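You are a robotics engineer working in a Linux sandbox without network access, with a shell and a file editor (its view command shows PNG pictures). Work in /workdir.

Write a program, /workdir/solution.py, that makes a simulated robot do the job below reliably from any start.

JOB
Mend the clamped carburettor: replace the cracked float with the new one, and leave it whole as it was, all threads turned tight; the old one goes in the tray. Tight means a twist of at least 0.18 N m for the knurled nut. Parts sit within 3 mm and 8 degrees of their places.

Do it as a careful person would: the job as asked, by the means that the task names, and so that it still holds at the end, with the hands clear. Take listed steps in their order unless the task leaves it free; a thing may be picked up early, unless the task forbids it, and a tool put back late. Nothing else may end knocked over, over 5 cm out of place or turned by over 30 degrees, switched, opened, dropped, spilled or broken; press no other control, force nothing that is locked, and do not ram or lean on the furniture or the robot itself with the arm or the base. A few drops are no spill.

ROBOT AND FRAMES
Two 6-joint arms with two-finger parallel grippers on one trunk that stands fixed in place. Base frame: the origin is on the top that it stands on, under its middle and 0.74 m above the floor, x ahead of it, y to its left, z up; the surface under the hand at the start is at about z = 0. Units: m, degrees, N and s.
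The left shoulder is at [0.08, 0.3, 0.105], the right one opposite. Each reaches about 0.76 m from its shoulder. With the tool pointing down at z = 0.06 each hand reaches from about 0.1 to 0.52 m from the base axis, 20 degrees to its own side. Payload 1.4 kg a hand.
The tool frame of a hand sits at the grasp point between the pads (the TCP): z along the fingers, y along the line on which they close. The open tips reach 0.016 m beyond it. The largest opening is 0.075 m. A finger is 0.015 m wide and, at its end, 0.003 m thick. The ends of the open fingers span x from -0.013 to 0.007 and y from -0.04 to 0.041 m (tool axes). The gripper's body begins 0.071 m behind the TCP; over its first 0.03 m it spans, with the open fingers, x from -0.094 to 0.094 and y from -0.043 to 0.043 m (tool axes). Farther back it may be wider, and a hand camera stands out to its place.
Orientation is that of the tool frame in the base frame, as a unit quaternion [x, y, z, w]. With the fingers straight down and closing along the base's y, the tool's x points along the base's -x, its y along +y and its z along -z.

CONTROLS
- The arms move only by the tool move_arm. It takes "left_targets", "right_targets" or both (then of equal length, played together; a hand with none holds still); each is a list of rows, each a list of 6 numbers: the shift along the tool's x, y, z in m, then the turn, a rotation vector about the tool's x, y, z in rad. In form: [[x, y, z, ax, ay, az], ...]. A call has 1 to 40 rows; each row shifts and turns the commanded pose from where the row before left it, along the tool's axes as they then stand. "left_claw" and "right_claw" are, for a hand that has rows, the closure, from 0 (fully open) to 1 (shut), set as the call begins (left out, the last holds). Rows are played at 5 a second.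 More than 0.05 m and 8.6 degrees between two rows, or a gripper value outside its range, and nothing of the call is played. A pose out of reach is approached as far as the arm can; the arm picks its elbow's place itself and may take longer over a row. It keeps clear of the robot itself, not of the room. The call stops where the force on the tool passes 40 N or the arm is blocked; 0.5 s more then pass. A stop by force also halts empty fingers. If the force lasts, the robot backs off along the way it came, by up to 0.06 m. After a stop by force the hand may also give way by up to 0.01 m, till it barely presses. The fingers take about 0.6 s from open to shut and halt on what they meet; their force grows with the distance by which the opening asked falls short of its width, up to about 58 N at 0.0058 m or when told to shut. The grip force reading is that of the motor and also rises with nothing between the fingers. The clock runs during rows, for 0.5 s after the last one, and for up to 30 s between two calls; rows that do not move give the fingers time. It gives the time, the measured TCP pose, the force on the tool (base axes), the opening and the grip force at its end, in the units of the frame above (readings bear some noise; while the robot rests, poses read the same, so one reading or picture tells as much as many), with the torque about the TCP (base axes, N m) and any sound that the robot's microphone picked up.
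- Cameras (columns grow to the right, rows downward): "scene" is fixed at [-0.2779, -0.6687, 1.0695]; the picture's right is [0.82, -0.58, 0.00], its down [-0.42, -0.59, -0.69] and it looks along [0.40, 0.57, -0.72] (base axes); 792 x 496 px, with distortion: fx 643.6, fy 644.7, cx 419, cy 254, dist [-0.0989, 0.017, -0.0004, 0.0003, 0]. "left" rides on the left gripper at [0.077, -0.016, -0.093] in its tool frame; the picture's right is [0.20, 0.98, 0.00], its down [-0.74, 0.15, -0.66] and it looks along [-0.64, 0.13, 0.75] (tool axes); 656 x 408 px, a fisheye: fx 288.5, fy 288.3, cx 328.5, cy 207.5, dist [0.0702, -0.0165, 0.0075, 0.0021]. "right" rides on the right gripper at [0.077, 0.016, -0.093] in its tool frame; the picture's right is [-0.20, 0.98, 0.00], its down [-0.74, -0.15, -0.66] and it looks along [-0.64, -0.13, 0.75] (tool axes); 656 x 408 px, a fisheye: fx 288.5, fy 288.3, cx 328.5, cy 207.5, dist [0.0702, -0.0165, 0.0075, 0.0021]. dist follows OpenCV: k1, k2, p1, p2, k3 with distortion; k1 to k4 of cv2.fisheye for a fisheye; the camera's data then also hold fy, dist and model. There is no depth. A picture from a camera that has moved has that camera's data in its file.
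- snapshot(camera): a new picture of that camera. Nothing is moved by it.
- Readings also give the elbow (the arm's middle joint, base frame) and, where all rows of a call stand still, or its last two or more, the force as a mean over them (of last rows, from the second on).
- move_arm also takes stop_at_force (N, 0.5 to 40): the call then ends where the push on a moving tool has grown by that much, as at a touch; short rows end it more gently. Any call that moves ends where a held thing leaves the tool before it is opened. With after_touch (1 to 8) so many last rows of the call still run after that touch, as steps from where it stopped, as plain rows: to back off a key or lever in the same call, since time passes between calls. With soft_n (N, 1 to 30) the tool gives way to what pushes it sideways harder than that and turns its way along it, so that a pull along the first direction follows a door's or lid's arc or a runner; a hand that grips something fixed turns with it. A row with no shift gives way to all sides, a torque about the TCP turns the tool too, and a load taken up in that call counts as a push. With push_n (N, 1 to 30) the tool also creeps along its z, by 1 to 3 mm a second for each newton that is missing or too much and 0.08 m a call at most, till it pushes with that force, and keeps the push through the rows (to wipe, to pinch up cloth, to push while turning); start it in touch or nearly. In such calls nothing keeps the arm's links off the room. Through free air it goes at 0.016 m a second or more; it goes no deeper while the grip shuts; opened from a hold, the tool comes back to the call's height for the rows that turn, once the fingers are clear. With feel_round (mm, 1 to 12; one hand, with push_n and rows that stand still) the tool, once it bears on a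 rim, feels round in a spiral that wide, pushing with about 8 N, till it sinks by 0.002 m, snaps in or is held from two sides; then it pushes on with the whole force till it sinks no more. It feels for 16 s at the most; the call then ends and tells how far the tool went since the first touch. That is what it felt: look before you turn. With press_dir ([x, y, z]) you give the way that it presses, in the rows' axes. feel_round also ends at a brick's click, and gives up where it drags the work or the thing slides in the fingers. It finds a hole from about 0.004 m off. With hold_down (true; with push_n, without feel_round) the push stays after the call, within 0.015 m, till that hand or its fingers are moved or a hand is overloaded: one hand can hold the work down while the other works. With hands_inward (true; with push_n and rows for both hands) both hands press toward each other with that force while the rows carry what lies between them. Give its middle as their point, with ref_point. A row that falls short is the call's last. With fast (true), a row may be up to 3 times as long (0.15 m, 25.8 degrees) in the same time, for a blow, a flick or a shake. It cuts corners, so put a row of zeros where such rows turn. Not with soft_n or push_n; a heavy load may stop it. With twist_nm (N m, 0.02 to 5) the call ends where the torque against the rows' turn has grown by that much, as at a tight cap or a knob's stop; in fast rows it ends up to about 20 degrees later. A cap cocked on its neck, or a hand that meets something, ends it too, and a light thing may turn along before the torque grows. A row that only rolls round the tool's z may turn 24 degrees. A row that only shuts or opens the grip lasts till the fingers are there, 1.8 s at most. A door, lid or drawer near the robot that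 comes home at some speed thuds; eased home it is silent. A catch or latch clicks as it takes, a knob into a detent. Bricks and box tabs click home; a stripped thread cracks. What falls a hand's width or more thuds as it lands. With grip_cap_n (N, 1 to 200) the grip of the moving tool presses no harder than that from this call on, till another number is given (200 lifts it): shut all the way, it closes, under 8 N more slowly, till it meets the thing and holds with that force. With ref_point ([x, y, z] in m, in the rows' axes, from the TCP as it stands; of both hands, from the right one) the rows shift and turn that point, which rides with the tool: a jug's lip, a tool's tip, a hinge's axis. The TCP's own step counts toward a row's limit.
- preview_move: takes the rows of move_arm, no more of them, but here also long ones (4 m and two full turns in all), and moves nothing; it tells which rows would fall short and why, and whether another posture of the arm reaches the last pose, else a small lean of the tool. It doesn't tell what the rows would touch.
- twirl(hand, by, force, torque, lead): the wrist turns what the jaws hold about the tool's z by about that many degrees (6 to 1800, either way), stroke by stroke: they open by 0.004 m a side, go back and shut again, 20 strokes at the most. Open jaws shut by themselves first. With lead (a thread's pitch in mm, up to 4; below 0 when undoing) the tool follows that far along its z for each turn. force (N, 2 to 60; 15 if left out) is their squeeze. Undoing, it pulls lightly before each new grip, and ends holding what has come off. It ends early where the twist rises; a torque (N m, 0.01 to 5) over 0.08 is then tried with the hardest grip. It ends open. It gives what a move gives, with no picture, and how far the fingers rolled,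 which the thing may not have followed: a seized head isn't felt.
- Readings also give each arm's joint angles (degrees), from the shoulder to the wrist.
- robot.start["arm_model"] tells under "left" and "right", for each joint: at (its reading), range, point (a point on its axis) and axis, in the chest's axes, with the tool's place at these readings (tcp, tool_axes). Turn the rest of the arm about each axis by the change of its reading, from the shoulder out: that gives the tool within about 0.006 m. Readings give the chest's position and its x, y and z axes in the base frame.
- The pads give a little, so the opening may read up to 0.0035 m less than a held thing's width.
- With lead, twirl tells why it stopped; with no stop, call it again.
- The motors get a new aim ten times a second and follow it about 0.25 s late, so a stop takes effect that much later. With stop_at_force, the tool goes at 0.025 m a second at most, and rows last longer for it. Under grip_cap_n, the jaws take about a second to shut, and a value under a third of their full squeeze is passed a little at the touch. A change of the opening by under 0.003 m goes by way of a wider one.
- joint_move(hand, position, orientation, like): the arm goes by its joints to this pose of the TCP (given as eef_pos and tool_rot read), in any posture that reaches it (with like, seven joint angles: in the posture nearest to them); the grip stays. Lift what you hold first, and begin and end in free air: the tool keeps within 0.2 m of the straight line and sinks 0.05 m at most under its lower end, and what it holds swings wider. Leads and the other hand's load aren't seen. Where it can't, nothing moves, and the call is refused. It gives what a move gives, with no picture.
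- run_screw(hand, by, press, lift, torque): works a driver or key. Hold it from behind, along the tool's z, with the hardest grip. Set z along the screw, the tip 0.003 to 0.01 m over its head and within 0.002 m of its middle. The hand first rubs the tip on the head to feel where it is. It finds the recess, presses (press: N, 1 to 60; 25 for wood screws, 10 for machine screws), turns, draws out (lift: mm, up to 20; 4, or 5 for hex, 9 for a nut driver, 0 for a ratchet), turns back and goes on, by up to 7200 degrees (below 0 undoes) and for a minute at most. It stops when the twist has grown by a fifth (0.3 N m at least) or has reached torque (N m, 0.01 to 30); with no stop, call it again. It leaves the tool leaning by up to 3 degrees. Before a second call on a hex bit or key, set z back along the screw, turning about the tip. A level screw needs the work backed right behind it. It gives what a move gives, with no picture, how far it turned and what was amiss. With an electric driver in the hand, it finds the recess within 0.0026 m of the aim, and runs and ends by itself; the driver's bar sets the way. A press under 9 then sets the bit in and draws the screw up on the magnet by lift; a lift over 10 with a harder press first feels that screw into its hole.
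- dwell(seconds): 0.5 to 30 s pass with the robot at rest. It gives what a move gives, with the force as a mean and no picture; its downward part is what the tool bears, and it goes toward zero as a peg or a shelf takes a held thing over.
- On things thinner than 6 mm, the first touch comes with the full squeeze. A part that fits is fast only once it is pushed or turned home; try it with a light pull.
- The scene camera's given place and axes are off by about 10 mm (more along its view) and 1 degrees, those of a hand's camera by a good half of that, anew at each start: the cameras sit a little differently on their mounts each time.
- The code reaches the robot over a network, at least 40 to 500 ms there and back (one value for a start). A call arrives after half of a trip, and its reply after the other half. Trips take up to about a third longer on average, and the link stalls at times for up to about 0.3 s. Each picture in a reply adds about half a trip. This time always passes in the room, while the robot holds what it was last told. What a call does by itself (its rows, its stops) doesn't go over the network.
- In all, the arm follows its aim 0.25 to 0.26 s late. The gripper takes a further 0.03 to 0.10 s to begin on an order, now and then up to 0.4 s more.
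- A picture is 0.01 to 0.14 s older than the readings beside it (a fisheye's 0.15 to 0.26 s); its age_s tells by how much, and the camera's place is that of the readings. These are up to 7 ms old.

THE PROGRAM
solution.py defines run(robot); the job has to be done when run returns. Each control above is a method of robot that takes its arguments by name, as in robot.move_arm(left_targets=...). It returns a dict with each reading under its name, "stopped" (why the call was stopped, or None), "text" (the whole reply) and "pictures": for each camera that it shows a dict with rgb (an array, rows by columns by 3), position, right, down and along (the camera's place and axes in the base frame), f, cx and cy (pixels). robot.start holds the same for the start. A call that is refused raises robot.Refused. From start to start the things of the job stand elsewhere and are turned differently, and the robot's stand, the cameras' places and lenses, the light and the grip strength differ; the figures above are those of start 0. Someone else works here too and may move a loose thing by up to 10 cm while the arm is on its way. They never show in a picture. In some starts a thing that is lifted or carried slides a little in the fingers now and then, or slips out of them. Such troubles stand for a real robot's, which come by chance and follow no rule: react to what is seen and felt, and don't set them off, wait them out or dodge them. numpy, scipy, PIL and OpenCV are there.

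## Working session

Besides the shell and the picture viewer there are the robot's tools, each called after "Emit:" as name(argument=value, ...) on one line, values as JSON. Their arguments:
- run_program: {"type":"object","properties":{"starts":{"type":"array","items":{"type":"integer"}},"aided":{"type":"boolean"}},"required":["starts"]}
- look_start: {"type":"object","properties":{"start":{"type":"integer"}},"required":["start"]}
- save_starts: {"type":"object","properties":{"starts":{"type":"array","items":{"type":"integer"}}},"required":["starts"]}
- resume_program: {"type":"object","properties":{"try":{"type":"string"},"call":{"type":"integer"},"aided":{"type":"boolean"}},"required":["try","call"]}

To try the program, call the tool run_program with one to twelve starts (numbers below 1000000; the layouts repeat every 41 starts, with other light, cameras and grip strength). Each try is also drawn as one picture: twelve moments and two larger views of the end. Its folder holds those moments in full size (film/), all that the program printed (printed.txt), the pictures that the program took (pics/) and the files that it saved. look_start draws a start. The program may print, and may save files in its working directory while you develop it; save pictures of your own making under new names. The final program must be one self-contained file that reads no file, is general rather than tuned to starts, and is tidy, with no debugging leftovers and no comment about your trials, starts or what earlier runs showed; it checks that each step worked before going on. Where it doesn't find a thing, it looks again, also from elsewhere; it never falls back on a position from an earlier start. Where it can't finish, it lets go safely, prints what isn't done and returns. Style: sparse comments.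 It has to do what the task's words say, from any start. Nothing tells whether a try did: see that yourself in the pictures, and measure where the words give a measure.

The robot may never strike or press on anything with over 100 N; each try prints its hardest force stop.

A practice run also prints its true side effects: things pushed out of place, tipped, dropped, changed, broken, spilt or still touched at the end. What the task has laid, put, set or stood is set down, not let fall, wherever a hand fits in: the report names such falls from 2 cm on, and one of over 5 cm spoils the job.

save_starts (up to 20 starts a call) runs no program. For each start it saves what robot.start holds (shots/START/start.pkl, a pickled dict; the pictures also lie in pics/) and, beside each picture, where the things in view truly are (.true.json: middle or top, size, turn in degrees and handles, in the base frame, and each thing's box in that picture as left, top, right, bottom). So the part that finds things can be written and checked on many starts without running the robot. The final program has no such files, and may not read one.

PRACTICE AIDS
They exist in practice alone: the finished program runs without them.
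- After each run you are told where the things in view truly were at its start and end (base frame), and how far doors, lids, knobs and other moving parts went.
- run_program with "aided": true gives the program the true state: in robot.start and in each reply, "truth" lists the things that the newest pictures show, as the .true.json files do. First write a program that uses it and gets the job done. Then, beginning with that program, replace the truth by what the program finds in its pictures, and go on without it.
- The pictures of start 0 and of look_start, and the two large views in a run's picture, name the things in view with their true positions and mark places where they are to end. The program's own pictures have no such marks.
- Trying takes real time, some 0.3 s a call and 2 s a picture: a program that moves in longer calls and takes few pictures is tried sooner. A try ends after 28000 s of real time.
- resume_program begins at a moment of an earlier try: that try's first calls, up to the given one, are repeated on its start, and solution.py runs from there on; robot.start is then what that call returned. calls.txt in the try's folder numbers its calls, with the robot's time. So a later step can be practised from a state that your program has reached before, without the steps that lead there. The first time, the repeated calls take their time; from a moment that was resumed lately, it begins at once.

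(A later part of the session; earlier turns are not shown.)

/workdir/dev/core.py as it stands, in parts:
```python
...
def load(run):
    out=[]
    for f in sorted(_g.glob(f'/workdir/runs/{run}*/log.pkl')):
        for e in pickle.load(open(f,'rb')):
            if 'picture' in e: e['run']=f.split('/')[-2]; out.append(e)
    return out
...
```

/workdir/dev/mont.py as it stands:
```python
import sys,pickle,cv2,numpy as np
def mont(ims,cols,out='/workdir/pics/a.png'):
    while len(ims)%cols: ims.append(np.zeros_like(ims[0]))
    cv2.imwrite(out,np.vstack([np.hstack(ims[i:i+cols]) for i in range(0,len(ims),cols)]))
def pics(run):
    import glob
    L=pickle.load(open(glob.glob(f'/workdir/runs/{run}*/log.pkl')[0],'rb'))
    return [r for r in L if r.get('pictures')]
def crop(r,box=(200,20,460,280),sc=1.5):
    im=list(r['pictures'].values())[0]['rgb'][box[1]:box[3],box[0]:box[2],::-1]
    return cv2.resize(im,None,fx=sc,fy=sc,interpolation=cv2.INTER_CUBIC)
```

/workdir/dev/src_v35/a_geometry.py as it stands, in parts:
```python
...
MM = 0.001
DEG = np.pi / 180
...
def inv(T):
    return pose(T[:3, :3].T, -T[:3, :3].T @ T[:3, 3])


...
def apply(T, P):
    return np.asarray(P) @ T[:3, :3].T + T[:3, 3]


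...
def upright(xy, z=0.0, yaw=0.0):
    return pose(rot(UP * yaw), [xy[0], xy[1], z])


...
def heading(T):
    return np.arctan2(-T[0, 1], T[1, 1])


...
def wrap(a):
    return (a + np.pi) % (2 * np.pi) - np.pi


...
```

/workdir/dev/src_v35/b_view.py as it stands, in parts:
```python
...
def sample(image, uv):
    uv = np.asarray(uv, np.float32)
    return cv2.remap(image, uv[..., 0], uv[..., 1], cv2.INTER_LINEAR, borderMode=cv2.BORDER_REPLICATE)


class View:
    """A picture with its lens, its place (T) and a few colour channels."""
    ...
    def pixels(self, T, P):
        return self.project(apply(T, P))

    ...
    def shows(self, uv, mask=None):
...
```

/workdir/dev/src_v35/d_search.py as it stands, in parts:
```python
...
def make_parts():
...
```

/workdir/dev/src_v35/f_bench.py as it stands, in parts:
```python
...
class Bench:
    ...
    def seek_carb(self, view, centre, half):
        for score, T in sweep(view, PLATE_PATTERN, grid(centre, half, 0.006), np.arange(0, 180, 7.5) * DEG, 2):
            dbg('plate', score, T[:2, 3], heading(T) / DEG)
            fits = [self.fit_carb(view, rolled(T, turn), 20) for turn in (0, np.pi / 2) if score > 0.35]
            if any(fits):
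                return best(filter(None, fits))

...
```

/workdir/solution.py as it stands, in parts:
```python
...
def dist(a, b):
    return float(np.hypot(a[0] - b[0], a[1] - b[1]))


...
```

```bash
cd /workdir; for f in core.py t13.py t24.py ed.py harness.py build.sh; do echo "== $f"; cat dev/$f; done; sed -n 1556,1790p solution.py
```

```text
== core.py
import glob as _g
for _f in sorted(_g.glob('/workdir/src/[a-z]_*.py')): exec(compile(open(_f).read(),_f,'exec'))
import pickle, json
np.set_printoptions(precision=2,suppress=True,linewidth=170)
def dbg(*a): print(*a)
def read(r,h): return pose(Rotation.from_quat(r[h+'_tool_rot']).as_matrix(),r[h+'_eef_pos'])
def draw(v,items,sc=2,gamma=.8):
    im=cv2.resize((255*(v.rgb[:,:,::-1]/255.)**gamma).astype(np.uint8),None,fx=sc,fy=sc,interpolation=cv2.INTER_CUBIC)
    for uv,col in items:
        for u in uv: cv2.circle(im,tuple(np.round((u+.5)*sc-.5).astype(int)),1,col,-1)
    return im
def fitpts(f): return np.vstack([f.view.pixels(f.T,e[0]) for e in f.visible()])
def around(im,uv,sc,half):
    c=((uv.min(0)+uv.max(0))/2*sc).astype(int); im=cv2.copyMakeBorder(im,half,half,half,half,0)
    c=np.clip(c,0,[im.shape[1]-2*half,im.shape[0]-2*half])
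    return im[c[1]:c[1]+2*half,c[0]:c[0]+2*half].copy()
from mont import mont, pics, crop
def dbg_view(*a): pass
dbg_follow=dbg_held=dbg_view
def load(run):
    out=[]
    for f in sorted(_g.glob(f'/workdir/runs/{run}*/log.pkl')):
        for e in pickle.load(open(f,'rb')):
            if 'picture' in e: e['run']=f.split('/')[-2]; out.append(e)
    return out
def view_of(e):
    v=View(dict(e['picture'],rgb=cv2.imdecode(e['picture']['rgb'],1)))
    if e['kind']=='hand': v.T=e['tool']@e['camera']; cover_fingers(v,inv(e['camera']),e['width'])
    return v
== t13.py
from core import *
import sys
# t13.py run:call ... -> montage of raw pictures
ims=[]
for a in sys.argv[1:]:
    run,n=a.split(':'); L=[e for e in load(run+'*' if False else run) if e['run'].endswith(run.split('_')[1]) and e['n']==int(n)]
    v=view_of(L[0]); im=draw(v,[],1); im=cv2.resize(im,(656,408)); cv2.putText(im,a,(5,20),0,.6,(0,0,255),2); ims.append(im)
while len(ims)%2: ims.append(ims[0]*0)
cv2.imwrite('/tmp/m.png',np.vstack([np.hstack(ims[i:i+2]) for i in range(0,len(ims),2)]))
== t24.py
from core import *
import sys
# replay spot on logged pictures: t24.py run:call[:part] ...
class B_(Bench):
    def __init__(s): pass
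def bench(e):
    b=B_(); b.parts=make_parts(); P={p.name:p for p in b.parts}; b.carb,b.leaflet,b.tray=e['carb'],e['leaflet'],e.get('tray'); b.mounted=[P[n] for n in e['mounted']]
    for n,p in P.items(): p.place=e.get('places',{}).get(n); p.fallen=e.get('fallen',{}).get(n,(False,None))[0]; p.duds=e.get('duds',{}).get(n,[])
    return b,P
NAME={'nut':'knurled nut','cup':'float cup'}
def replay(e):
    b,P=bench(e); part=P[e['part']]; v=view_of(e)
    class A: tool=e['tool']; look=lambda:v
    T=b.scan(A,part,e['around'] if e.get('around') is not None else part.place,e.get('half') or .03)
    t=[t for t in e['truth'] or [] if t['name']==NAME.get(part.name,part.name)]
    return v,part,T,t and t[0]
if __name__=='__main__':
    ims=[]
    for a in sys.argv[1:]:
        run,n=a.split(':'); e=[e for e in load(run) if e['run']==run and e['n']==int(n)][0]
        v,part,T,t=replay(e); print(a,part.name,T is not None and (part.centre(T)*1000,T[:3,2]),t)
        items=[] if T is None else [(np.vstack([v.pixels(inv(v.T)@T,m[0]) for m in part.model(v,inv(v.T)@T)]),(0,0,255))]
        im=draw(v,items,1); cv2.putText(im,a,(5,20),0,.6,(0,0,255),2); ims.append(im)
    while len(ims)%2: ims.append(ims[0]*0)
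    cv2.imwrite('/tmp/m.png',np.vstack([np.hstack(ims[i:i+2]) for i in range(0,len(ims),2)]))
== ed.py
def sub(f,a,b):
    f='/workdir/src/'+f; s=open(f).read(); assert s.count(a)==1,(f,s.count(a),a); open(f,'w').write(s.replace(a,b))
def cut(f,a,b,new):
    "replace from marker a up to (not including) marker b"
    f='/workdir/src/'+f; s=open(f).read(); assert s.count(a)==1,(f,s.count(a),a); i=s.index(a); j=s.index(b,i+1) if b else len(s); open(f,'w').write(s[:i]+new+s[j:])
== harness.py
"""Development wrapper: logging, checkpoints."""
import sys, pickle, glob, os, time, traceback
sys.path.insert(0,'/workdir/dev')
import numpy as np
np.set_printoptions(precision=2,suppress=True,linewidth=170)
import built as B
KNOWN=('every row','time_s','left_','right_','left joints','right joints','taken','stops so far','chest','stopped','text','pictures','truth')
QUIET=False
class Proxy:
    slips=[]; near=9
    def __init__(s,robot,n=0):
        s.robot,s.start,s.Refused,s.n,s.t,s.truth,s.log=robot,robot.start,robot.Refused,n,robot.start.get('time_s',0),robot.start.get('truth'),[]
    def __getattr__(s,name):
        f=getattr(s.robot,name)
        def call(**kw):
            arm=s.slips and name=='move_arm' and [a for a in s.job.arms if a.load and a.side+'_targets' in kw and B.dist(a.tool[:3,3],s.job.carb[:3,3])<s.near]
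            if arm:
                arm=arm[0]; key=arm.side+'_targets'; rows=kw[key]; k=s.slips[0]; m=len(rows) if s.near>1 else min(len(rows),12); s.slips[0]-=m
                if k<m:
                    slips,s.slips=s.slips[1:],[]
                    if k: call(**{**kw,key:rows[:k]})
                    call(**{key:rows[k:k+3],arm.side+'_claw':1-(arm.width+.012)/.075})
                    r=call(**{key:[[0]*6],arm.side+'_claw':1}); s.slips=slips
                    B.dbg('#### INJECT',arm.load.name,np.array(r[arm.side+'_eef_pos'])*1000,'carb',s.job.carb[:2,3]*1000,'width',r[arm.side+'_width'])
                    return dict(r,stopped='injected')
            r=f(**kw); s.n+=1; s.t=r.get('time_s',s.t)
            if r.get('pictures'):
                s.picture=list(r['pictures'].values())[0]; s.truth=r.get('truth')
                if kw.get('camera')=='scene': s.log.append(dict(kind='scene',n=s.n,picture=s.picture,truth=s.truth))
            s.reply=r
            odd={k:v for k,v in r.items() if not k.startswith(KNOWN)}
            if odd or r.get('stopped'): B.dbg('REPLY',name,r.get('stopped'),odd,'widths',r.get('left_width'),r.get('right_width'))
            return r
        return call
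def setup(proxy,state):
    out=open('dbg.txt','w',buffering=1)
    def dbg(*a): print('[%d %.0f]'%(proxy.n,proxy.t),*[round(float(x),3) if isinstance(x,(float,np.floating)) else x for x in a],file=out)
    def say(*a):
        dbg('>>>',*a)
        if not QUIET or 'again' not in str(a[0]): print('[%d]'%proxy.n,*a)
    B.print=say
    def dbg_view(arm,view):
        job=state['job']; fr=sys._getframe(2)
        proxy.log.append(dict(kind='hand',n=proxy.n,caller=fr.f_code.co_name,caller2=fr.f_back.f_code.co_name,picture=proxy.picture,truth=proxy.truth,side=arm.side,tool=arm.tool,camera=arm.camera,width=arm.width,q=arm.q,offsets=arm.offsets,
            load=arm.load and arm.load.name,grip=arm.grip,carb=job.carb,leaflet=job.leaflet,mounted=[p.name for p in job.mounted],part=getattr(fr.f_locals.get('part'),'name',None),duds={p.name:list(p.duds) for p in job.parts},around=fr.f_locals.get('around'),half=fr.f_locals.get('half'),fallen={p.name:(p.fallen,None) for p in job.parts},tray=job.tray,places={p.name:p.place for p in job.parts}))
        if proxy.truth: dbg('  truth',' '.join('%s%s%s'%(t['name'].split()[0][:5],np.round(np.array(t['centre'][:2]+t['foot_top_z'][:1])*1000).astype(int).tolist(),'T%d'%t['tilt'] if t['tilt']>1 else '') for t in proxy.truth if t['name'] in ('knurled nut','float cup','cracked float','new float','tray')))
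    def dbg_follow(arm,Q,led,ok):
        state.setdefault('follows',[]).append(dict(n=proxy.n,side=arm.side,Q=np.array(Q),led=np.array(led),q=arm.q,ok=ok,force=arm.force,load=arm.load and arm.load.name))
    def dbg_held(job,arm):
        tr={t['name']:t for t in proxy.truth or []}
        t=arm.load and tr.get({'nut':'knurled nut','cup':'float cup'}.get(arm.load.name,arm.load.name))
        if t and 'clamped carburettor' in tr:
            want=np.r_[np.array(t['centre'][:2])-tr['clamped carburettor']['centre'][:2],t['foot_top_z'][0]]
            err=B.apply(arm.carried,B.UP*arm.load.height/2)-B.UP*arm.load.height/2-job.carb[:3,3]-want
            dbg('  HELD ERR',arm.load.name,'tool axes',err@arm.tool[:3,:3]*1000)
    B.dbg,B.dbg_view,B.dbg_follow,B.dbg_held=dbg,dbg_view,dbg_follow,dbg_held
def save(job,proxy,k):
    job.robot=None
    for a in job.arms: a.robot=None
    pickle.dump((job,proxy.n,k),open(f'ck{k}.pkl','wb'))
    job.robot=proxy
    for a in job.arms: a.robot=proxy
    B.dbg('== checkpoint',k)
def run(robot,ck=None,again=None,extra=None,stop=99,inject=0,seed=0,gap=330,near=9,skip=()):
    state={}; proxy=Proxy(robot); setup(proxy,state); t0=time.time()
    try:
        if ck:
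            job,proxy.n,first=pickle.load(open(glob.glob(f'/workdir/runs/{ck[0]}*/ck{ck[1]}.pkl')[0],'rb')); job.robot=proxy; job.__dict__.setdefault('leaflet_score',.6)
            for a in job.arms: a.robot=proxy; a.__dict__.setdefault('dropped',None)
            for p,f in zip(job.parts,B.make_parts()): f.place=p.place; f.lift=getattr(p,'lift',0.); f.fallen=getattr(p,'fallen',False); f.axis=getattr(p,'axis',None); f.duds=getattr(p,'duds',[]); p.__dict__.update(f.__dict__)
        elif again:
            now=proxy.start; proxy.start=pickle.load(open(f'/workdir/shots/{again[0]}/start.pkl','rb')); job=state['job']=proxy.job=B.Job(proxy); first=again[1]
            P={p.name:p for p in job.parts}; job.mounted=[P[n] for n in again[2]]
            for a in job.arms: a.note(now); a.command=a.reported; a.astray=True; a.resume(); a.release(.055)
            seek,job.seek=job.seek,lambda *a:None; job.survey(); del job.seek
            for n,(xy,fallen) in again[3].items(): P[n].place=np.array(xy); P[n].fallen=fallen
        else: job,first=B.Job(proxy),0
        state['job']=proxy.job=job
        proxy.near=near
        if inject and not any(s in os.getcwd() for s in skip): proxy.slips=list(np.random.default_rng(seed+int(robot.start['pictures']['scene']['rgb'].sum())).integers(5,gap,inject))
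        for k in range(first,min(stop,len(B.STEPS))):
            B.dbg('=====',B.STEPS[k][0],'real %.0f'%(time.time()-t0)); B.attempt(job,B.STEPS[k][1]); save(job,proxy,k+1)
        if extra: extra(job,proxy)
        B.print('FINISHED')
    except (B.GiveUp,B.Setback) as e: B.print('GAVE UP',e)
    except Exception: B.print(traceback.format_exc())
    finally:
        for e in proxy.log: e['picture']=dict(e['picture'],rgb=B.cv2.imencode('.png',np.ascontiguousarray(e['picture']['rgb']))[1])
        pickle.dump(proxy.log,open('log.pkl','wb')); pickle.dump(state.get('follows'),open('follows.pkl','wb')); print('real',time.time()-t0,'robot',proxy.t)
NAME={'nut':'knurled nut','cup':'float cup'}
def drops(count,seed=0,names=('nut','cup','nut','cup','new float')):
    "drop parts from a tilted hand at random places, and get them back"
    def test(job,proxy):
        rng=np.random.default_rng(seed+int(proxy.start['pictures']['scene']['rgb'].sum())); P={p.name:p for p in job.parts}; left=list(names)
        def tr(part):
            t=[t for t in proxy.truth or [] if t['name']==NAME.get(part.name,part.name)]
            return t and (np.round(np.array(t[0]['centre'])*1000).astype(int).tolist(),t[0]['tilt'])
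        for k in range(count):
            if not left: return
            part=P[left[rng.integers(len(left))]]; n0=t0=None
            try:
                arm=B.attempt(job,lambda job:job.obtain(part,job.arms))
                while True:
                    b=-np.sign(arm.chain.base[1])*rng.uniform(-55,80)*B.DEG; xy=arm.chain.base+rng.uniform(.16,.32)*B.pointing(b)[:2]
                    yaw=b+rng.uniform(-1.3,1.3); T=B.down(xy,.15,yaw,rng.choice([-1,1])*rng.uniform(20,50)*B.DEG)
                    if xy[0]<.27 and job.headroom(arm,T)>.03 and arm.lean(T)<.02 and job.gaps(np.array([[*xy,0.]]),[*job.arms,'carburettor']).min()>.03 and B.dist(xy,job.carb[:2,3])>.05: break
                try:
                    job.travel(arm,T); arm.load=None; part.lose(xy)
                    arm.play([B.rolled(arm.command,.3)],opening=.075)
                except B.Setback as e: B.dbg('real trouble',e)
                n0,t0=proxy.n,proxy.t; B.dbg('#### DROP',part.name,xy*1000)
                i0=len(proxy.log)
                arm=B.attempt(job,lambda job:job.obtain(part,job.carb_arms()[:1]))
                job.travel(arm,B.shifted(arm.tool,B.UP*(.15-arm.tool[2,3]))); arm.look(); t=tr(part)
                res='OK' if t and (t[1]<15 or part.reversible and t[1]>165) else 'WRONG %s'%(t,)
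                B.attempt(job,lambda job:job.park(job.obtain(part,job.arms),[arm]))
            except (B.GiveUp,B.Setback) as e:
                res='FAIL %s'%e; left=[n for n in left if n!=part.name]; part.place=None
                for a in job.arms:
                    if a.load: a.release()
            first=[t for e in proxy.log[i0:] for t in e['truth'] or [] if t['name']==NAME.get(part.name,part.name)] if n0 else []
            B.dbg('#### RESULT',part.name,first and (np.round(np.array(first[0]['centre'])*1000).astype(int).tolist(),first[0]['tilt']),'calls',n0,proxy.n,'secs',t0 and round(proxy.t-t0),res)
    return test
def flips(names=('nut','cup')):
    "turn parts upside down by the program's own tipping, and let it right them again"
    def test(job,proxy):
        P={p.name:p for p in job.parts}
        for name in names:
            part=P[name]; n0,t0=proxy.n,proxy.t; B.dbg('#### FLIP',name)
            try:
                arm=B.attempt(job,lambda job:job.obtain(part,job.arms))
                arm.grip=arm.grip@B.pose(B.rot([0,np.pi,0]),B.UP*part.height); part.fallen=True
                arm=B.attempt(job,lambda job:job.obtain(part,job.carb_arms()[:1]))
                job.travel(arm,B.shifted(arm.tool,B.UP*(.15-arm.tool[2,3]))); arm.look()
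                res=[t['tilt'] for t in proxy.truth or [] if t['name']==NAME.get(name,name)]
                B.attempt(job,lambda job:job.park(job.obtain(part,job.arms),[arm]))
            except (B.GiveUp,B.Setback) as e: res='FAIL %s'%e
            B.dbg('#### RESULT',name,'calls',n0,proxy.n,'secs',round(proxy.t-t0),res)
    return test
def settle(job,proxy):
    "old and new friction lead, on moves like those over the stud"
    import textwrap
    ns=dict(vars(B)); exec(textwrap.dedent(open('/workdir/dev/old_follow.txt').read()),ns)
    new=B.Arm.follow; old=ns['follow']; arm=job.carb_arms()[0]; xy=job.carb[:2,3]; yaw=job.carb_stance(arm)[1]; MM=B.MM
    job.travel(arm,B.down(xy,.15,yaw)); job.sight(arm)
    V={'old':(old,None,.4),'n50':(new,(.2,.5),0),'n30':(new,(.2,.3),.3)}
    fr={k:np.radians([[0.65,1.05,1.15,1.5,1.3,1.5]]*2) if k=='old' else arm.friction.copy() for k in V}; res={k:[] for k in V}
    rng=np.random.default_rng(1)
    for k in range(12):
        away=np.r_[rng.uniform(-.004,.004,2),rng.uniform(.012,.03)]; G=B.down(xy-rng.uniform(-.015,.03)*B.unit(xy-arm.chain.base)+rng.uniform(-.01,.01,2),rng.uniform(.136,.15),yaw)
        far=B.shifted(G,[*(-.06*B.unit(xy-arm.chain.base)+rng.uniform(-.02,.02,2)),.01])
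        for name,(f,gains,g) in V.items():
            B.Arm.follow=f; B.GAINS=gains; arm.friction=fr[name]; aim=G; out=[]
            arm.follow(B.line(arm.tool,far,.02)); arm.follow(B.line(arm.tool,B.shifted(G,away),.015))
            for t in range(3):
                high=B.shifted(aim,B.UP*8*MM); arm.follow(B.line(arm.tool,high,4*MM)+B.line(high,aim,2.7*MM))
                miss=(arm.tool-G)[:3,3]; out.append(miss*1000); aim=B.shifted(aim,-g*miss*[1,1,0])
            res[name].append(out)
    for name in res:
        r=np.array(res[name]); lat=np.hypot(r[...,0],r[...,1])
        print(name,'q1 %.0f'%np.degrees(arm.q[1]),'lateral rms',np.sqrt((lat**2).mean(0)),'best of 3 <1.1: %d'%(lat.min(1)<1.1).sum(),'z rms',np.sqrt((r[...,2]**2).mean(0)),'friction',np.degrees(fr[name][:,:4]).round(1).tolist())
== build.sh
#!/bin/bash
# build.sh 'args of harness.run' : development solution.py
cd /workdir; cat src/[a-z]_*.py > dev/built.py
printf 'import sys\nsys.path.insert(0, "/workdir/dev")\nimport harness\n%s\ndef run(robot):\n    harness.run(robot%s)\n' "$2" "$1" > solution.py
python -c "import ast;ast.parse(open('dev/built.py').read())"

LIGHT, HARD = 20, 45
STROKE = 200 * DEG
ADVANCE = 1 * MM * STROKE / (2 * np.pi)
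THREAD = 6 * MM
NUT_GAP = 0.044
NUT_GRIP = 0.121
TWIST = 0.34


class Job(Handler):

    def __init__(self, robot):
        super().__init__(robot)
        self.idle_twists, self.false_starts = [0.06], 0

    def reach_nut(self, arm, turn):
        """Measure the nut's height, and bring the open fingers round it."""
        yaw = arm.chain.bearing(self.carb[:2, 3]) + turn
        self.inspect(arm, self.nut, yaw)
        arm.glide(down(self.carb[:2, 3], NUT_GRIP + MM, yaw), 4 * MM, opening=NUT_GAP)

    def pinch_nut(self, arm, yaw, squeeze):
        centred = down(self.carb[:2, 3], NUT_GRIP, yaw)
        if np.linalg.norm((centred - arm.tool)[:3, 3]) > 3 * MM:
            arm.glide(centred, 1.5 * MM, free=False)
        if not arm.shut(self.nut, squeeze):
            raise Setback('the fingers missed the nut')

    def strokes(self, arm, way, squeezes, **options):
        """Turn the nut (way +1 screws it on); after each stroke, yields whether it went all the way."""
        nut, yaw = self.nut, heading(arm.tool)
        for squeeze in squeezes:
            self.pinch_nut(arm, yaw, squeeze)
            sag = np.clip(NUT_GRIP - arm.tool[2, 3], -3 * MM, 3 * MM)
            start = shifted(arm.command, UP * 0.6 * sag)
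            whole = arm.roll(way * STROKE, **options)
            if arm.width < 2 * nut.radius - 6 * MM:
                raise Setback('the nut has left the fingers')
            nut.lift = np.clip(nut.lift - way * ADVANCE, 0, THREAD)
            yield whole
            back = [rolled(start, way * STROKE * share) for share in (1, 1, 1, 0.5, 0, 0)]
            if arm.astray or not arm.play(back, opening=NUT_GAP):
                raise Setback('the hand was held up at the nut')

    def comes_up(self, arm):
        """Pull lightly on the nut, and tell whether it follows."""
        z = arm.tool[2, 3]
        arm.glide(shifted(arm.tool, UP * 0.011), 3 * MM, free=False)
        return arm.tool[2, 3] - z > 3 * MM and arm.force[2] > -5

    def free_nut(self, arm):
        nut = self.nut
        self.reach_nut(arm, -STROKE / 2)
        for whole in self.strokes(arm, -1, [HARD] + [30] * 14):
            depth = arm.tool[2, 3] - nut.seat - nut.lift
            if whole and nut.lift > THREAD - 1.3 * ADVANCE and self.comes_up(arm):
                break
        else:
            raise Setback('the nut has not come off')
        arm.hold(self.mounted.pop(), arm.tool @ down((0, 0), depth, 0))
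        arm.glide(shifted(arm.tool, UP * 0.012), 4 * MM, opening=0, grip_cap_n=SQUEEZE)
        self.sight(arm)

    def start_nut(self, arm):
        """Set the nut on the stud and give it its first turn."""
        xy, nut = self.carb[:2, 3], self.nut
        yaw = arm.chain.bearing(xy) + STROKE / 2
        self.travel(arm, self.holding(arm, xy, STUD_TOP + 0.02, yaw))
        self.sight(arm)
        aim = self.align(arm, STUD_TOP + 5 * MM, yaw)
        arm.glide(self.holding(arm, aim, STUD_TOP - 6 * MM, yaw), 2.5 * MM, free=False)
        arm.play([rolled(arm.command, STROKE * k / 20) for k in range(1, 21)], twist_nm=0.2)
        if self.comes_up(arm):
            self.false_starts += 1
            if self.false_starts % 2 == 0:
                nut.fallen = True
            raise Setback('the thread did not catch')
        arm.relax()
        arm.release()
        nut.lift = THREAD - ADVANCE
        self.mounted.append(nut)

    def run_down(self, arm):
        """Screw the nut on with a light grip, which slips before the thread can come to harm."""
        count = int(np.ceil(self.nut.lift / ADVANCE)) + 1
        for done, whole in enumerate(self.strokes(arm, 1, [LIGHT] * count, twist_nm=0.16), 1):
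            if not whole or done == count:
                return arm.release()
            if self.nut.lift > MM:
                self.idle_twists.append(arm.torque[2])

    def tighten(self, arm):
        """Turn on in small steps till three readings running show the twist, over what a free nut takes."""
        self.pinch_nut(arm, heading(arm.tool), HARD)
        idle, turned, readings = max(np.median(self.idle_twists), 0.04), 0, []
        while len(readings) < 3:
            twist = arm.torque[2] - idle
            readings = readings + [twist] if np.mean(readings + [twist]) > TWIST else []
            step = 0 if readings else np.clip((TWIST - twist) / 0.03, 2, 6) * DEG
            turned += step
            if turned > 100 * DEG or not arm.roll(step):
                raise Setback('the nut has not come tight')
        arm.release()
        print(f'The nut took a twist of {np.mean(readings):.2f} N m.')

    def unscrew(self):
        arm = self.carb_arms()[0]
        if self.nut in self.mounted:
            self.free_nut(arm)
        self.park(self.obtain(self.nut, [arm]), [arm])

    def lift_cup(self):
        arms = self.carb_arms()[:1]
        self.park(self.obtain(self.cup, arms), arms)

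    def scrapped(self, arm):
        """Look whether the cracked float lies in the tray."""
        view = self.find_tray(arm)
        found = view and self.spot(view, self.old, self.tray[:2, 3], 0.045)
        return found is not None and self.in_tray(self.old.centre(found)[:2])

    def scrap(self):
        if self.tray is None:
            self.seek_tray()
        if self.old.place is not None and self.in_tray(self.old.place):
            arm = self.table_arms(self.tray[:2, 3], self.old)[0]
            self.travel(arm, self.vantage(arm, self.tray[:2, 3]))
            if self.scrapped(arm):
                return
        arm = self.obtain(self.old, self.table_arms(self.tray[:2, 3], self.old))
        for z in (0.13, 0.085, 0.085):
            xy = self.tray[:2, 3]
            if arm not in self.table_arms(xy, self.old, 3):
                raise Setback(f'the tray is out of the {arm.side} hand\'s reach')
            yaw = self.stance(arm, xy, self.old)[1]
            self.travel(arm, down(xy, z, yaw))
            if not self.find_tray(arm):
                self.seek_tray()
                raise Setback('the tray was not where it had been')
            if z < 0.1 and dist(xy, self.tray[:3, 3]) < 0.02:
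                break
        if not self.lower(arm, self.resting(arm, self.tray[:2, 3], yaw, self.tray[2, 3] + TRAY_FLOOR)):
            raise Setback('the float does not go into the tray')
        arm.release()
        self.old.place = arm.tool[:2, 3]
        arm.glide(down(xy, 0.11, yaw), 0.015)
        if not self.scrapped(arm):
            raise Setback('the cracked float is not seen in the tray')

    def fit(self, part, entry):
        if part not in self.mounted or part.lift > 3 * MM:
            self.put_on(part, entry)
        arm = self.nearest_hand()
        self.inspect(arm, part, self.carb_stance(arm)[1])
        if part.lift > 3 * MM:
            raise Setback(f'the {part.name} does not sit on its seat')

    def nearest_hand(self):
        return min(self.carb_arms(), key=lambda arm: dist(self.carb[:3, 3], arm.tool[:3, 3]))

    def fit_float(self):
        self.fit(self.new, STUD_TOP)

    def fit_cup(self):
        self.fit(self.cup, STUD_TOP - 0.0325)

    def screw_on(self):
        nut, arm = self.nut, self.carb_arms()[0]
        if nut not in self.mounted:
            self.start_nut(self.obtain(nut, [arm]))
        self.reach_nut(arm, STROKE / 2)
        before = nut.lift
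        self.run_down(arm)
        self.reach_nut(arm, 40 * DEG)
        if nut.lift > 1.5 * MM:
            if nut.lift > before - ADVANCE:
                self.free_nut(arm)
            raise Setback('the nut has not run down')
        self.tighten(arm)

    def check(self):
        """Look once more at the nut, and take the hands away."""
        arm = self.nearest_hand()
        for turn in TURNS[:3]:
            self.travel(arm, down(self.carb[:2, 3], HIGH, self.carb_stance(arm)[1] + turn))
            if self.gauge(self.sight(arm), self.nut) and self.nut.lift < 2.5 * MM:
                return self.withdraw(self.arms)
        raise GiveUp('the nut does not look seated')

    def take_stock(self):
        """Open the fingers where they are shut on no load. What slipped out near the carburettor may lie on it."""
        for arm in self.arms:
            part, arm.dropped = arm.dropped, None
            if part and dist(part.place, self.carb[:3, 3]) < 0.1:
                part.lose(self.carb[:3, 3])
            if arm.closed and not arm.load:
                arm.release()

    def abandon(self):
        """Set down what is held, and take the hands away."""
        for arm in self.arms:
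            if arm.load:
                self.park(arm, [arm])
        self.withdraw(self.arms)


STEPS = [('find the carburettor', Job.survey), ('unscrew the nut', Job.unscrew), ('lift off the cup', Job.lift_cup),
         ('put the cracked float in the tray', Job.scrap), ('fit the new float', Job.fit_float),
         ('fit the cup', Job.fit_cup), ('screw the nut tight', Job.screw_on), ('check the work', Job.check)]


def attempt(job, step):
    for _ in range(14):
        try:
            job.take_stock()
            return step(job)
        except (Setback, job.robot.Refused, ValueError, cv2.error) as setback:
            print(f'Trying again: {setback}.')
    raise GiveUp('too many tries went wrong')


def run(robot):
    job = Job(robot)
    for done, (_, step) in enumerate(STEPS):
        try:
            attempt(job, step)
        except GiveUp as reason:
            print(f'Stopped: {reason}. Not done: ' + '; '.join(name for name, _ in STEPS[done:]) + '.')
            with suppress(GiveUp):
                attempt(job, Job.abandon)
            return
    print('Done.')
```

```bash
cd /workdir/dev; cat > p1.py <<'EOF'
from core import *
import os
class B_(Bench):
    def __init__(s): s.arms=[]; s.leaflet=s.tray=None
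out=[]
for run,carb,yaw,nut in (('047_start112',(0.163,0.093),-109,(0.2,0.127,0.018)),('047_start115',(0.217,0.063),-103,(0.237,0.116,0.023))):
    b=B_(); b.parts=make_parts(); b.mounted=[b.parts[2],b.parts[1]]
    for f in sorted(_g.glob(f'/workdir/runs/{run}/pics/*.png')) if (_g:=__import__('glob')) else []:
        n=int(os.path.basename(f)[:3])
        if 'scene' in f or n<83 or n>230: continue
        j=json.load(open(f[:-4]+'.json')); j['rgb']=cv2.imread(f)[:,:,::-1]; v=View(j)
        if np.linalg.norm(v.T[:3,3]-nut)>.3 or not v.shows(v.pixels(inv(v.T),np.array([nut])))[0]: continue
        cam=np.eye(4); 
        fit=b.seek_carb(v,np.array(carb),.08)
        if not fit: print(run,n,'no carb'); continue
        seen=v.T@fit.T
        C=min((upright(carb,0,yaw*DEG+k*np.pi/2) for k in range(4)),key=lambda C:abs(wrap(heading(C)-heading(seen))))
        T=C@inv(fit.T)
        print(run,n,'yaw diff',round(np.degrees(wrap(heading(C)-heading(seen))),1),'nut in carb',apply(inv(C),np.array(nut))*1000)
        out.append(dict(run=run,n=n,file=f,T=T,carb=C,nut=np.array(nut)))
pickle.dump(out,open('plate.pkl','wb'))
EOF
timeout 400 python p1.py 2>&1 | tail -40
```

```text
047_start115 138 yaw diff -1.7 nut in carb [56.14 -7.56 23.  ]
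plate 0.69586486 [0.22 0.06] 75.0
carb fit 2 0.83 [0.62 0.77 0.92] 351
carb fit 2 0.42 [0.   0.25 0.61] 350
047_start115 142 yaw diff -1.3 nut in carb [56.14 -7.56 23.  ]
plate 0.7408159 [0.22 0.06] 75.0
carb fit 2 0.82 [0.75 0.77 0.86] 260
carb fit 2 0.49 [0.   0.39 0.63] 251
047_start115 151 yaw diff -1.5 nut in carb [56.14 -7.56 23.  ]
plate 0.79419446 [0.22 0.06] 75.0
carb fit 2 0.76 [0.84 0.53 0.93] 315
carb fit 2 0.47 [0.   0.32 0.65] 309
047_start115 155 yaw diff -1.4 nut in carb [56.14 -7.56 23.  ]
plate 0.7918785 [0.22 0.07] 172.5
carb fit 2 0.5 [0.   0.38 0.66] 272
carb fit 2 0.87 [0.67 0.78 0.99] 270
047_start115 162 yaw diff -1.6 nut in carb [-56.14   7.56  23.  ]
plate 0.67414427 [0.23 0.07] 172.5
carb fit 2 0.38 [0.   0.09 0.66] 234
carb fit 2 0.49 [0.   0.33 0.69] 263
047_start115 165 yaw diff -2.1 nut in carb [-56.14   7.56  23.  ]
plate 0.47773588 [0.22 0.05] 75.0
carb fit 2 0.68 [0.76 0.78 0.47] 208
carb fit 2 0.58 [0.76 0.48 0.62] 221
plate 0.430613 [0.22 0.08] 165.0
carb fit 2 0.57 [0.   0.47 0.84] 222
carb fit 2 0.53 [0.   0.55 0.71] 205
047_start115 186 yaw diff -0.6 nut in carb [ -7.56 -56.14  23.  ]
plate 0.7978365 [0.22 0.06] 75.0
carb fit 2 0.8 [0.6  0.81 0.82] 389
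carb fit 2 0.48 [0.54 0.55 0.41] 334
047_start115 190 yaw diff -1.8 nut in carb [56.14 -7.56 23.  ]
plate 0.73924047 [0.22 0.06] 75.0
carb fit 2 0.81 [0.75 0.75 0.87] 263
carb fit 2 0.47 [0.   0.34 0.63] 254
047_start115 227 yaw diff -1.5 nut in carb [56.14 -7.56 23.  ]
plate 0.7496912 [0.22 0.06] 75.0
carb fit 2 0.71 [0.92 0.42 0.92] 320
carb fit 2 0.44 [0.   0.27 0.64] 308
047_start115 230 yaw diff -1.6 nut in carb [56.14 -7.56 23.  ]
```

```bash
cd /workdir/dev; cat > p2.py <<'EOF'
from core import *
D=pickle.load(open('plate.pkl','rb')); print([(d['run'][-3:],d['n']) for d in D])
def vw(d):
    j=json.load(open(d['file'][:-4]+'.json')); j['rgb']=cv2.imread(d['file'])[:,:,::-1]; v=View(j); v.T=d['T']; return v
if __name__=='__main__':
    ims=[]
    for d in [d for d in D if (d['run'][-3:],d['n']) in [('112',88),('112',106),('112',156),('115',84),('115',109)]]:
        v=vw(d); g=np.mgrid[-75:75:240j,-75:75:240j]; P=np.dstack([g[1],-g[0],g[0]*0+10])*MM
        uv=v.pixels(inv(v.T)@d['carb'],P); rgb=sample(v.rgb,uv); r,gg,b=np.moveaxis(rgb,2,0)
        hue=np.degrees(np.arctan2(3**.5*(gg-b),2*r-gg-b))
        def cm(x,lo,hi): return cv2.applyColorMap(np.clip((x-lo)/(hi-lo)*255,0,255).astype(np.uint8),cv2.COLORMAP_JET)
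        ims.append(np.vstack([rgb[:,:,::-1].astype(np.uint8),cm(hue,30,56),cm(sample(v.channels['gold'],uv),30,110),cm(sample(v.channels['scarlet'],uv),-90,0)]))
    cv2.imwrite('/tmp/m.png',np.hstack(ims))
EOF
timeout 100 python p2.py
```

```text
[('112', 88), ('112', 99), ('112', 106), ('112', 110), ('112', 136), ('112', 158), ('112', 175), ('112', 178), ('112', 184), ('112', 191), ('112', 194), ('112', 218), ('115', 84), ('115', 97), ('115', 101), ('115', 109), ('115', 112), ('115', 135), ('115', 138), ('115', 142), ('115', 151), ('115', 155), ('115', 162), ('115', 165), ('115', 186), ('115', 190), ('115', 227), ('115', 230)]
```

View /tmp/m.png

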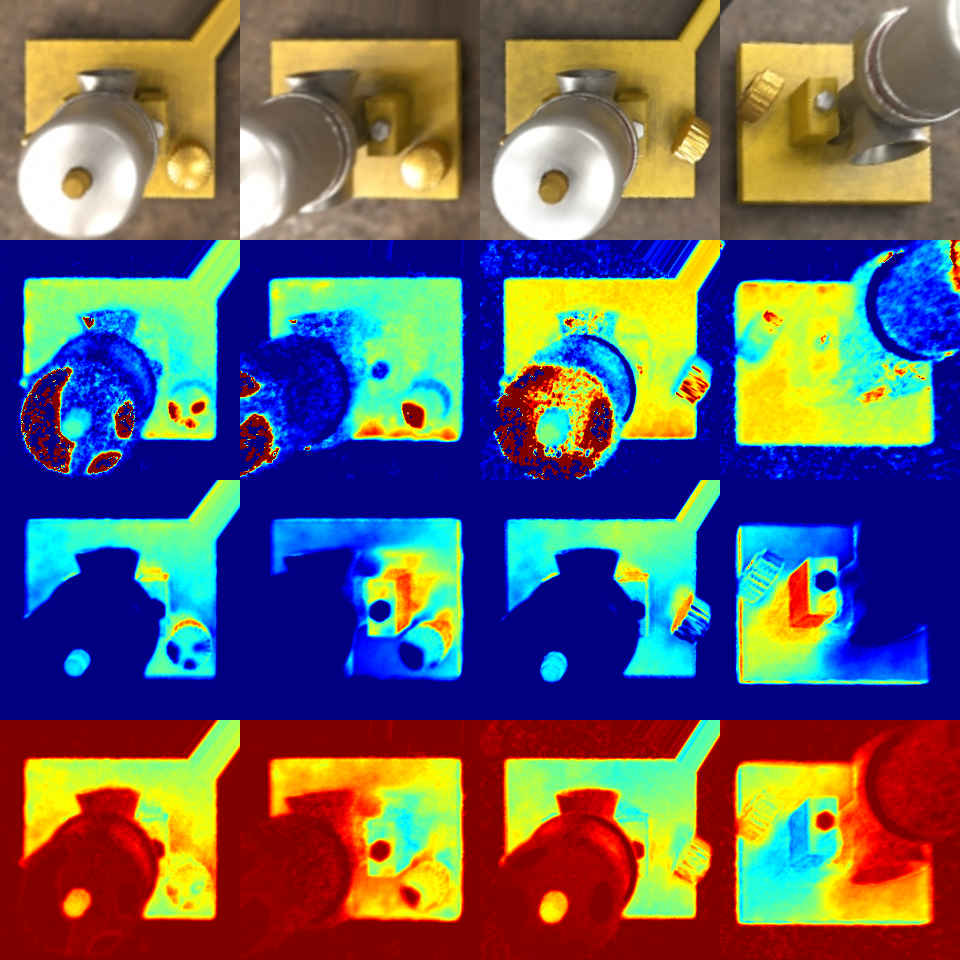

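```bash
cd /workdir/dev; cat > p3.py <<'EOF'
from core import *
import glob
pos=[];neg=[]
rng=np.random.default_rng(0)
for f in sorted(glob.glob('/workdir/runs/*/log.pkl')):
    run=f.split('/')[-2]
    if int(run[:3])<14: continue
    try: L=pickle.load(open(f,'rb'))
    except Exception as ex: continue
    mine=[]
    for e in L:
        if e.get('kind')!='hand' or e.get('carb') is None or not e.get('truth') or 'mounted' not in e or 'camera' not in e: continue
        tr={t['name']:t for t in e['truth']}
        if 'clamped carburettor' not in tr: continue
        c=np.array(tr['clamped carburettor']['centre']); e['run']=run
        if dist(e['tool'][:3,3],c)>.12: continue
        on=[t for n,t in tr.items() if n in('knurled nut','float cup','cracked float','new float') and dist(np.array(t['centre']),c)<.095 and t['centre'][2]<.06 and t['foot_top_z'][0]>.002]
        if on and not e['load']: pos.append(e); e['on']=on[0]
        elif not on and not e['load'] and e['tool'][2,3]>.1: mine.append(e)
    if mine: neg.append(mine[rng.integers(len(mine))])
    del L
import collections
print(collections.Counter((e['run'],e['on']['name'],tuple(np.round(np.array(e['on']['centre'])*1000).astype(int).tolist()),round(e['on']['tilt'])) for e in pos)); print(len(neg))
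pickle.dump((pos,neg),open('plate2.pkl','wb'))
EOF
timeout 500 python p3.py; grep -n "def hold" -A8 ../solution.py; grep -n "def shut" -A8 ../solution.py; grep -n "def look" -A12 ../solution.py | head -16
```

```text
Counter()
116
738:    def hold(self, part, where):
739-        """Note a load that lay at a true pose as the fingers closed; they centre it and set it square to the pads."""
740-        seen = inv(self.tool) @ where
741-        axis = unit(seen[:3, 2] * [1, 0, 1])
742-        R = rot([0, np.arctan2(axis[0], axis[2]), 0])
743-        self.load, self.grip = part, pose(R, part.centre(seen) * [1, 0, 1] - axis * part.height / 2)
744-        part.place, part.duds, part.leniency = None, [], 0.0
745-
746-    def find_camera(self, view):
--
1313:    def holding(self, arm, xy, z, yaw):
1314-        """Tool pose that holds the load upright, with its underside at a place."""
1315-        return upright(xy, z, yaw) @ inv(arm.grip)
1316-
1317-    def resting(self, arm, xy, yaw, floor=None):
1318-        """Tool pose that lays the load on a floor or the bench, as near to upright as the hand can tilt it."""
1319-        floor = arm.floor if floor is None else floor
1320-        T = down((0, 0), 0, yaw, np.clip(arm.pitch - quarters(arm.pitch) * np.pi / 2, -TILT, TILT))
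1321-        lowest = apply(T, np.vstack([apply(arm.grip, arm.load.solid), TIP_CORNERS]))[:, 2].min()
856:    def shut(self, part, squeeze):
857-        """Close the fingers, and tell whether they met something of the part's width."""
858-        self.play([self.command], opening=0, grip_cap_n=squeeze)
859-        return -4 * MM < self.width - 2 * part.radius < 2.5 * MM
860-
861-    def release(self, opening=None):
862-        self.load = None
863-        self.play([self.command], opening=opening or max(self.width, 0.025) + 16 * MM)
864-
767:    def look(self):
768-        view = View(self.robot.snapshot(camera=self.side)['pictures'][self.side])
769-        view.T = self.tool @ self.camera
770-        cover_fingers(view, inv(self.camera), self.width)
771-        return view
772-
773-    def lean(self, T):
774-        """How far the tool would fall short of a pose, as an angle."""
775-        F = self.chain.forward(self.chain.posture(T, self.offsets) + self.offsets)
776-        return angle(F[:3, 2], T[:3, 2]) + np.linalg.norm(F[:3, 3] - T[:3, 3]) / 0.1
777-
778-    def barred(self, xy):
779-        """How often the hand has found no way to a part at this place."""
--
1041:    def lookouts(self, hints):
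1042-        """Bring a hand to one place after another to look from: over the hints first, then all over the bench."""
```

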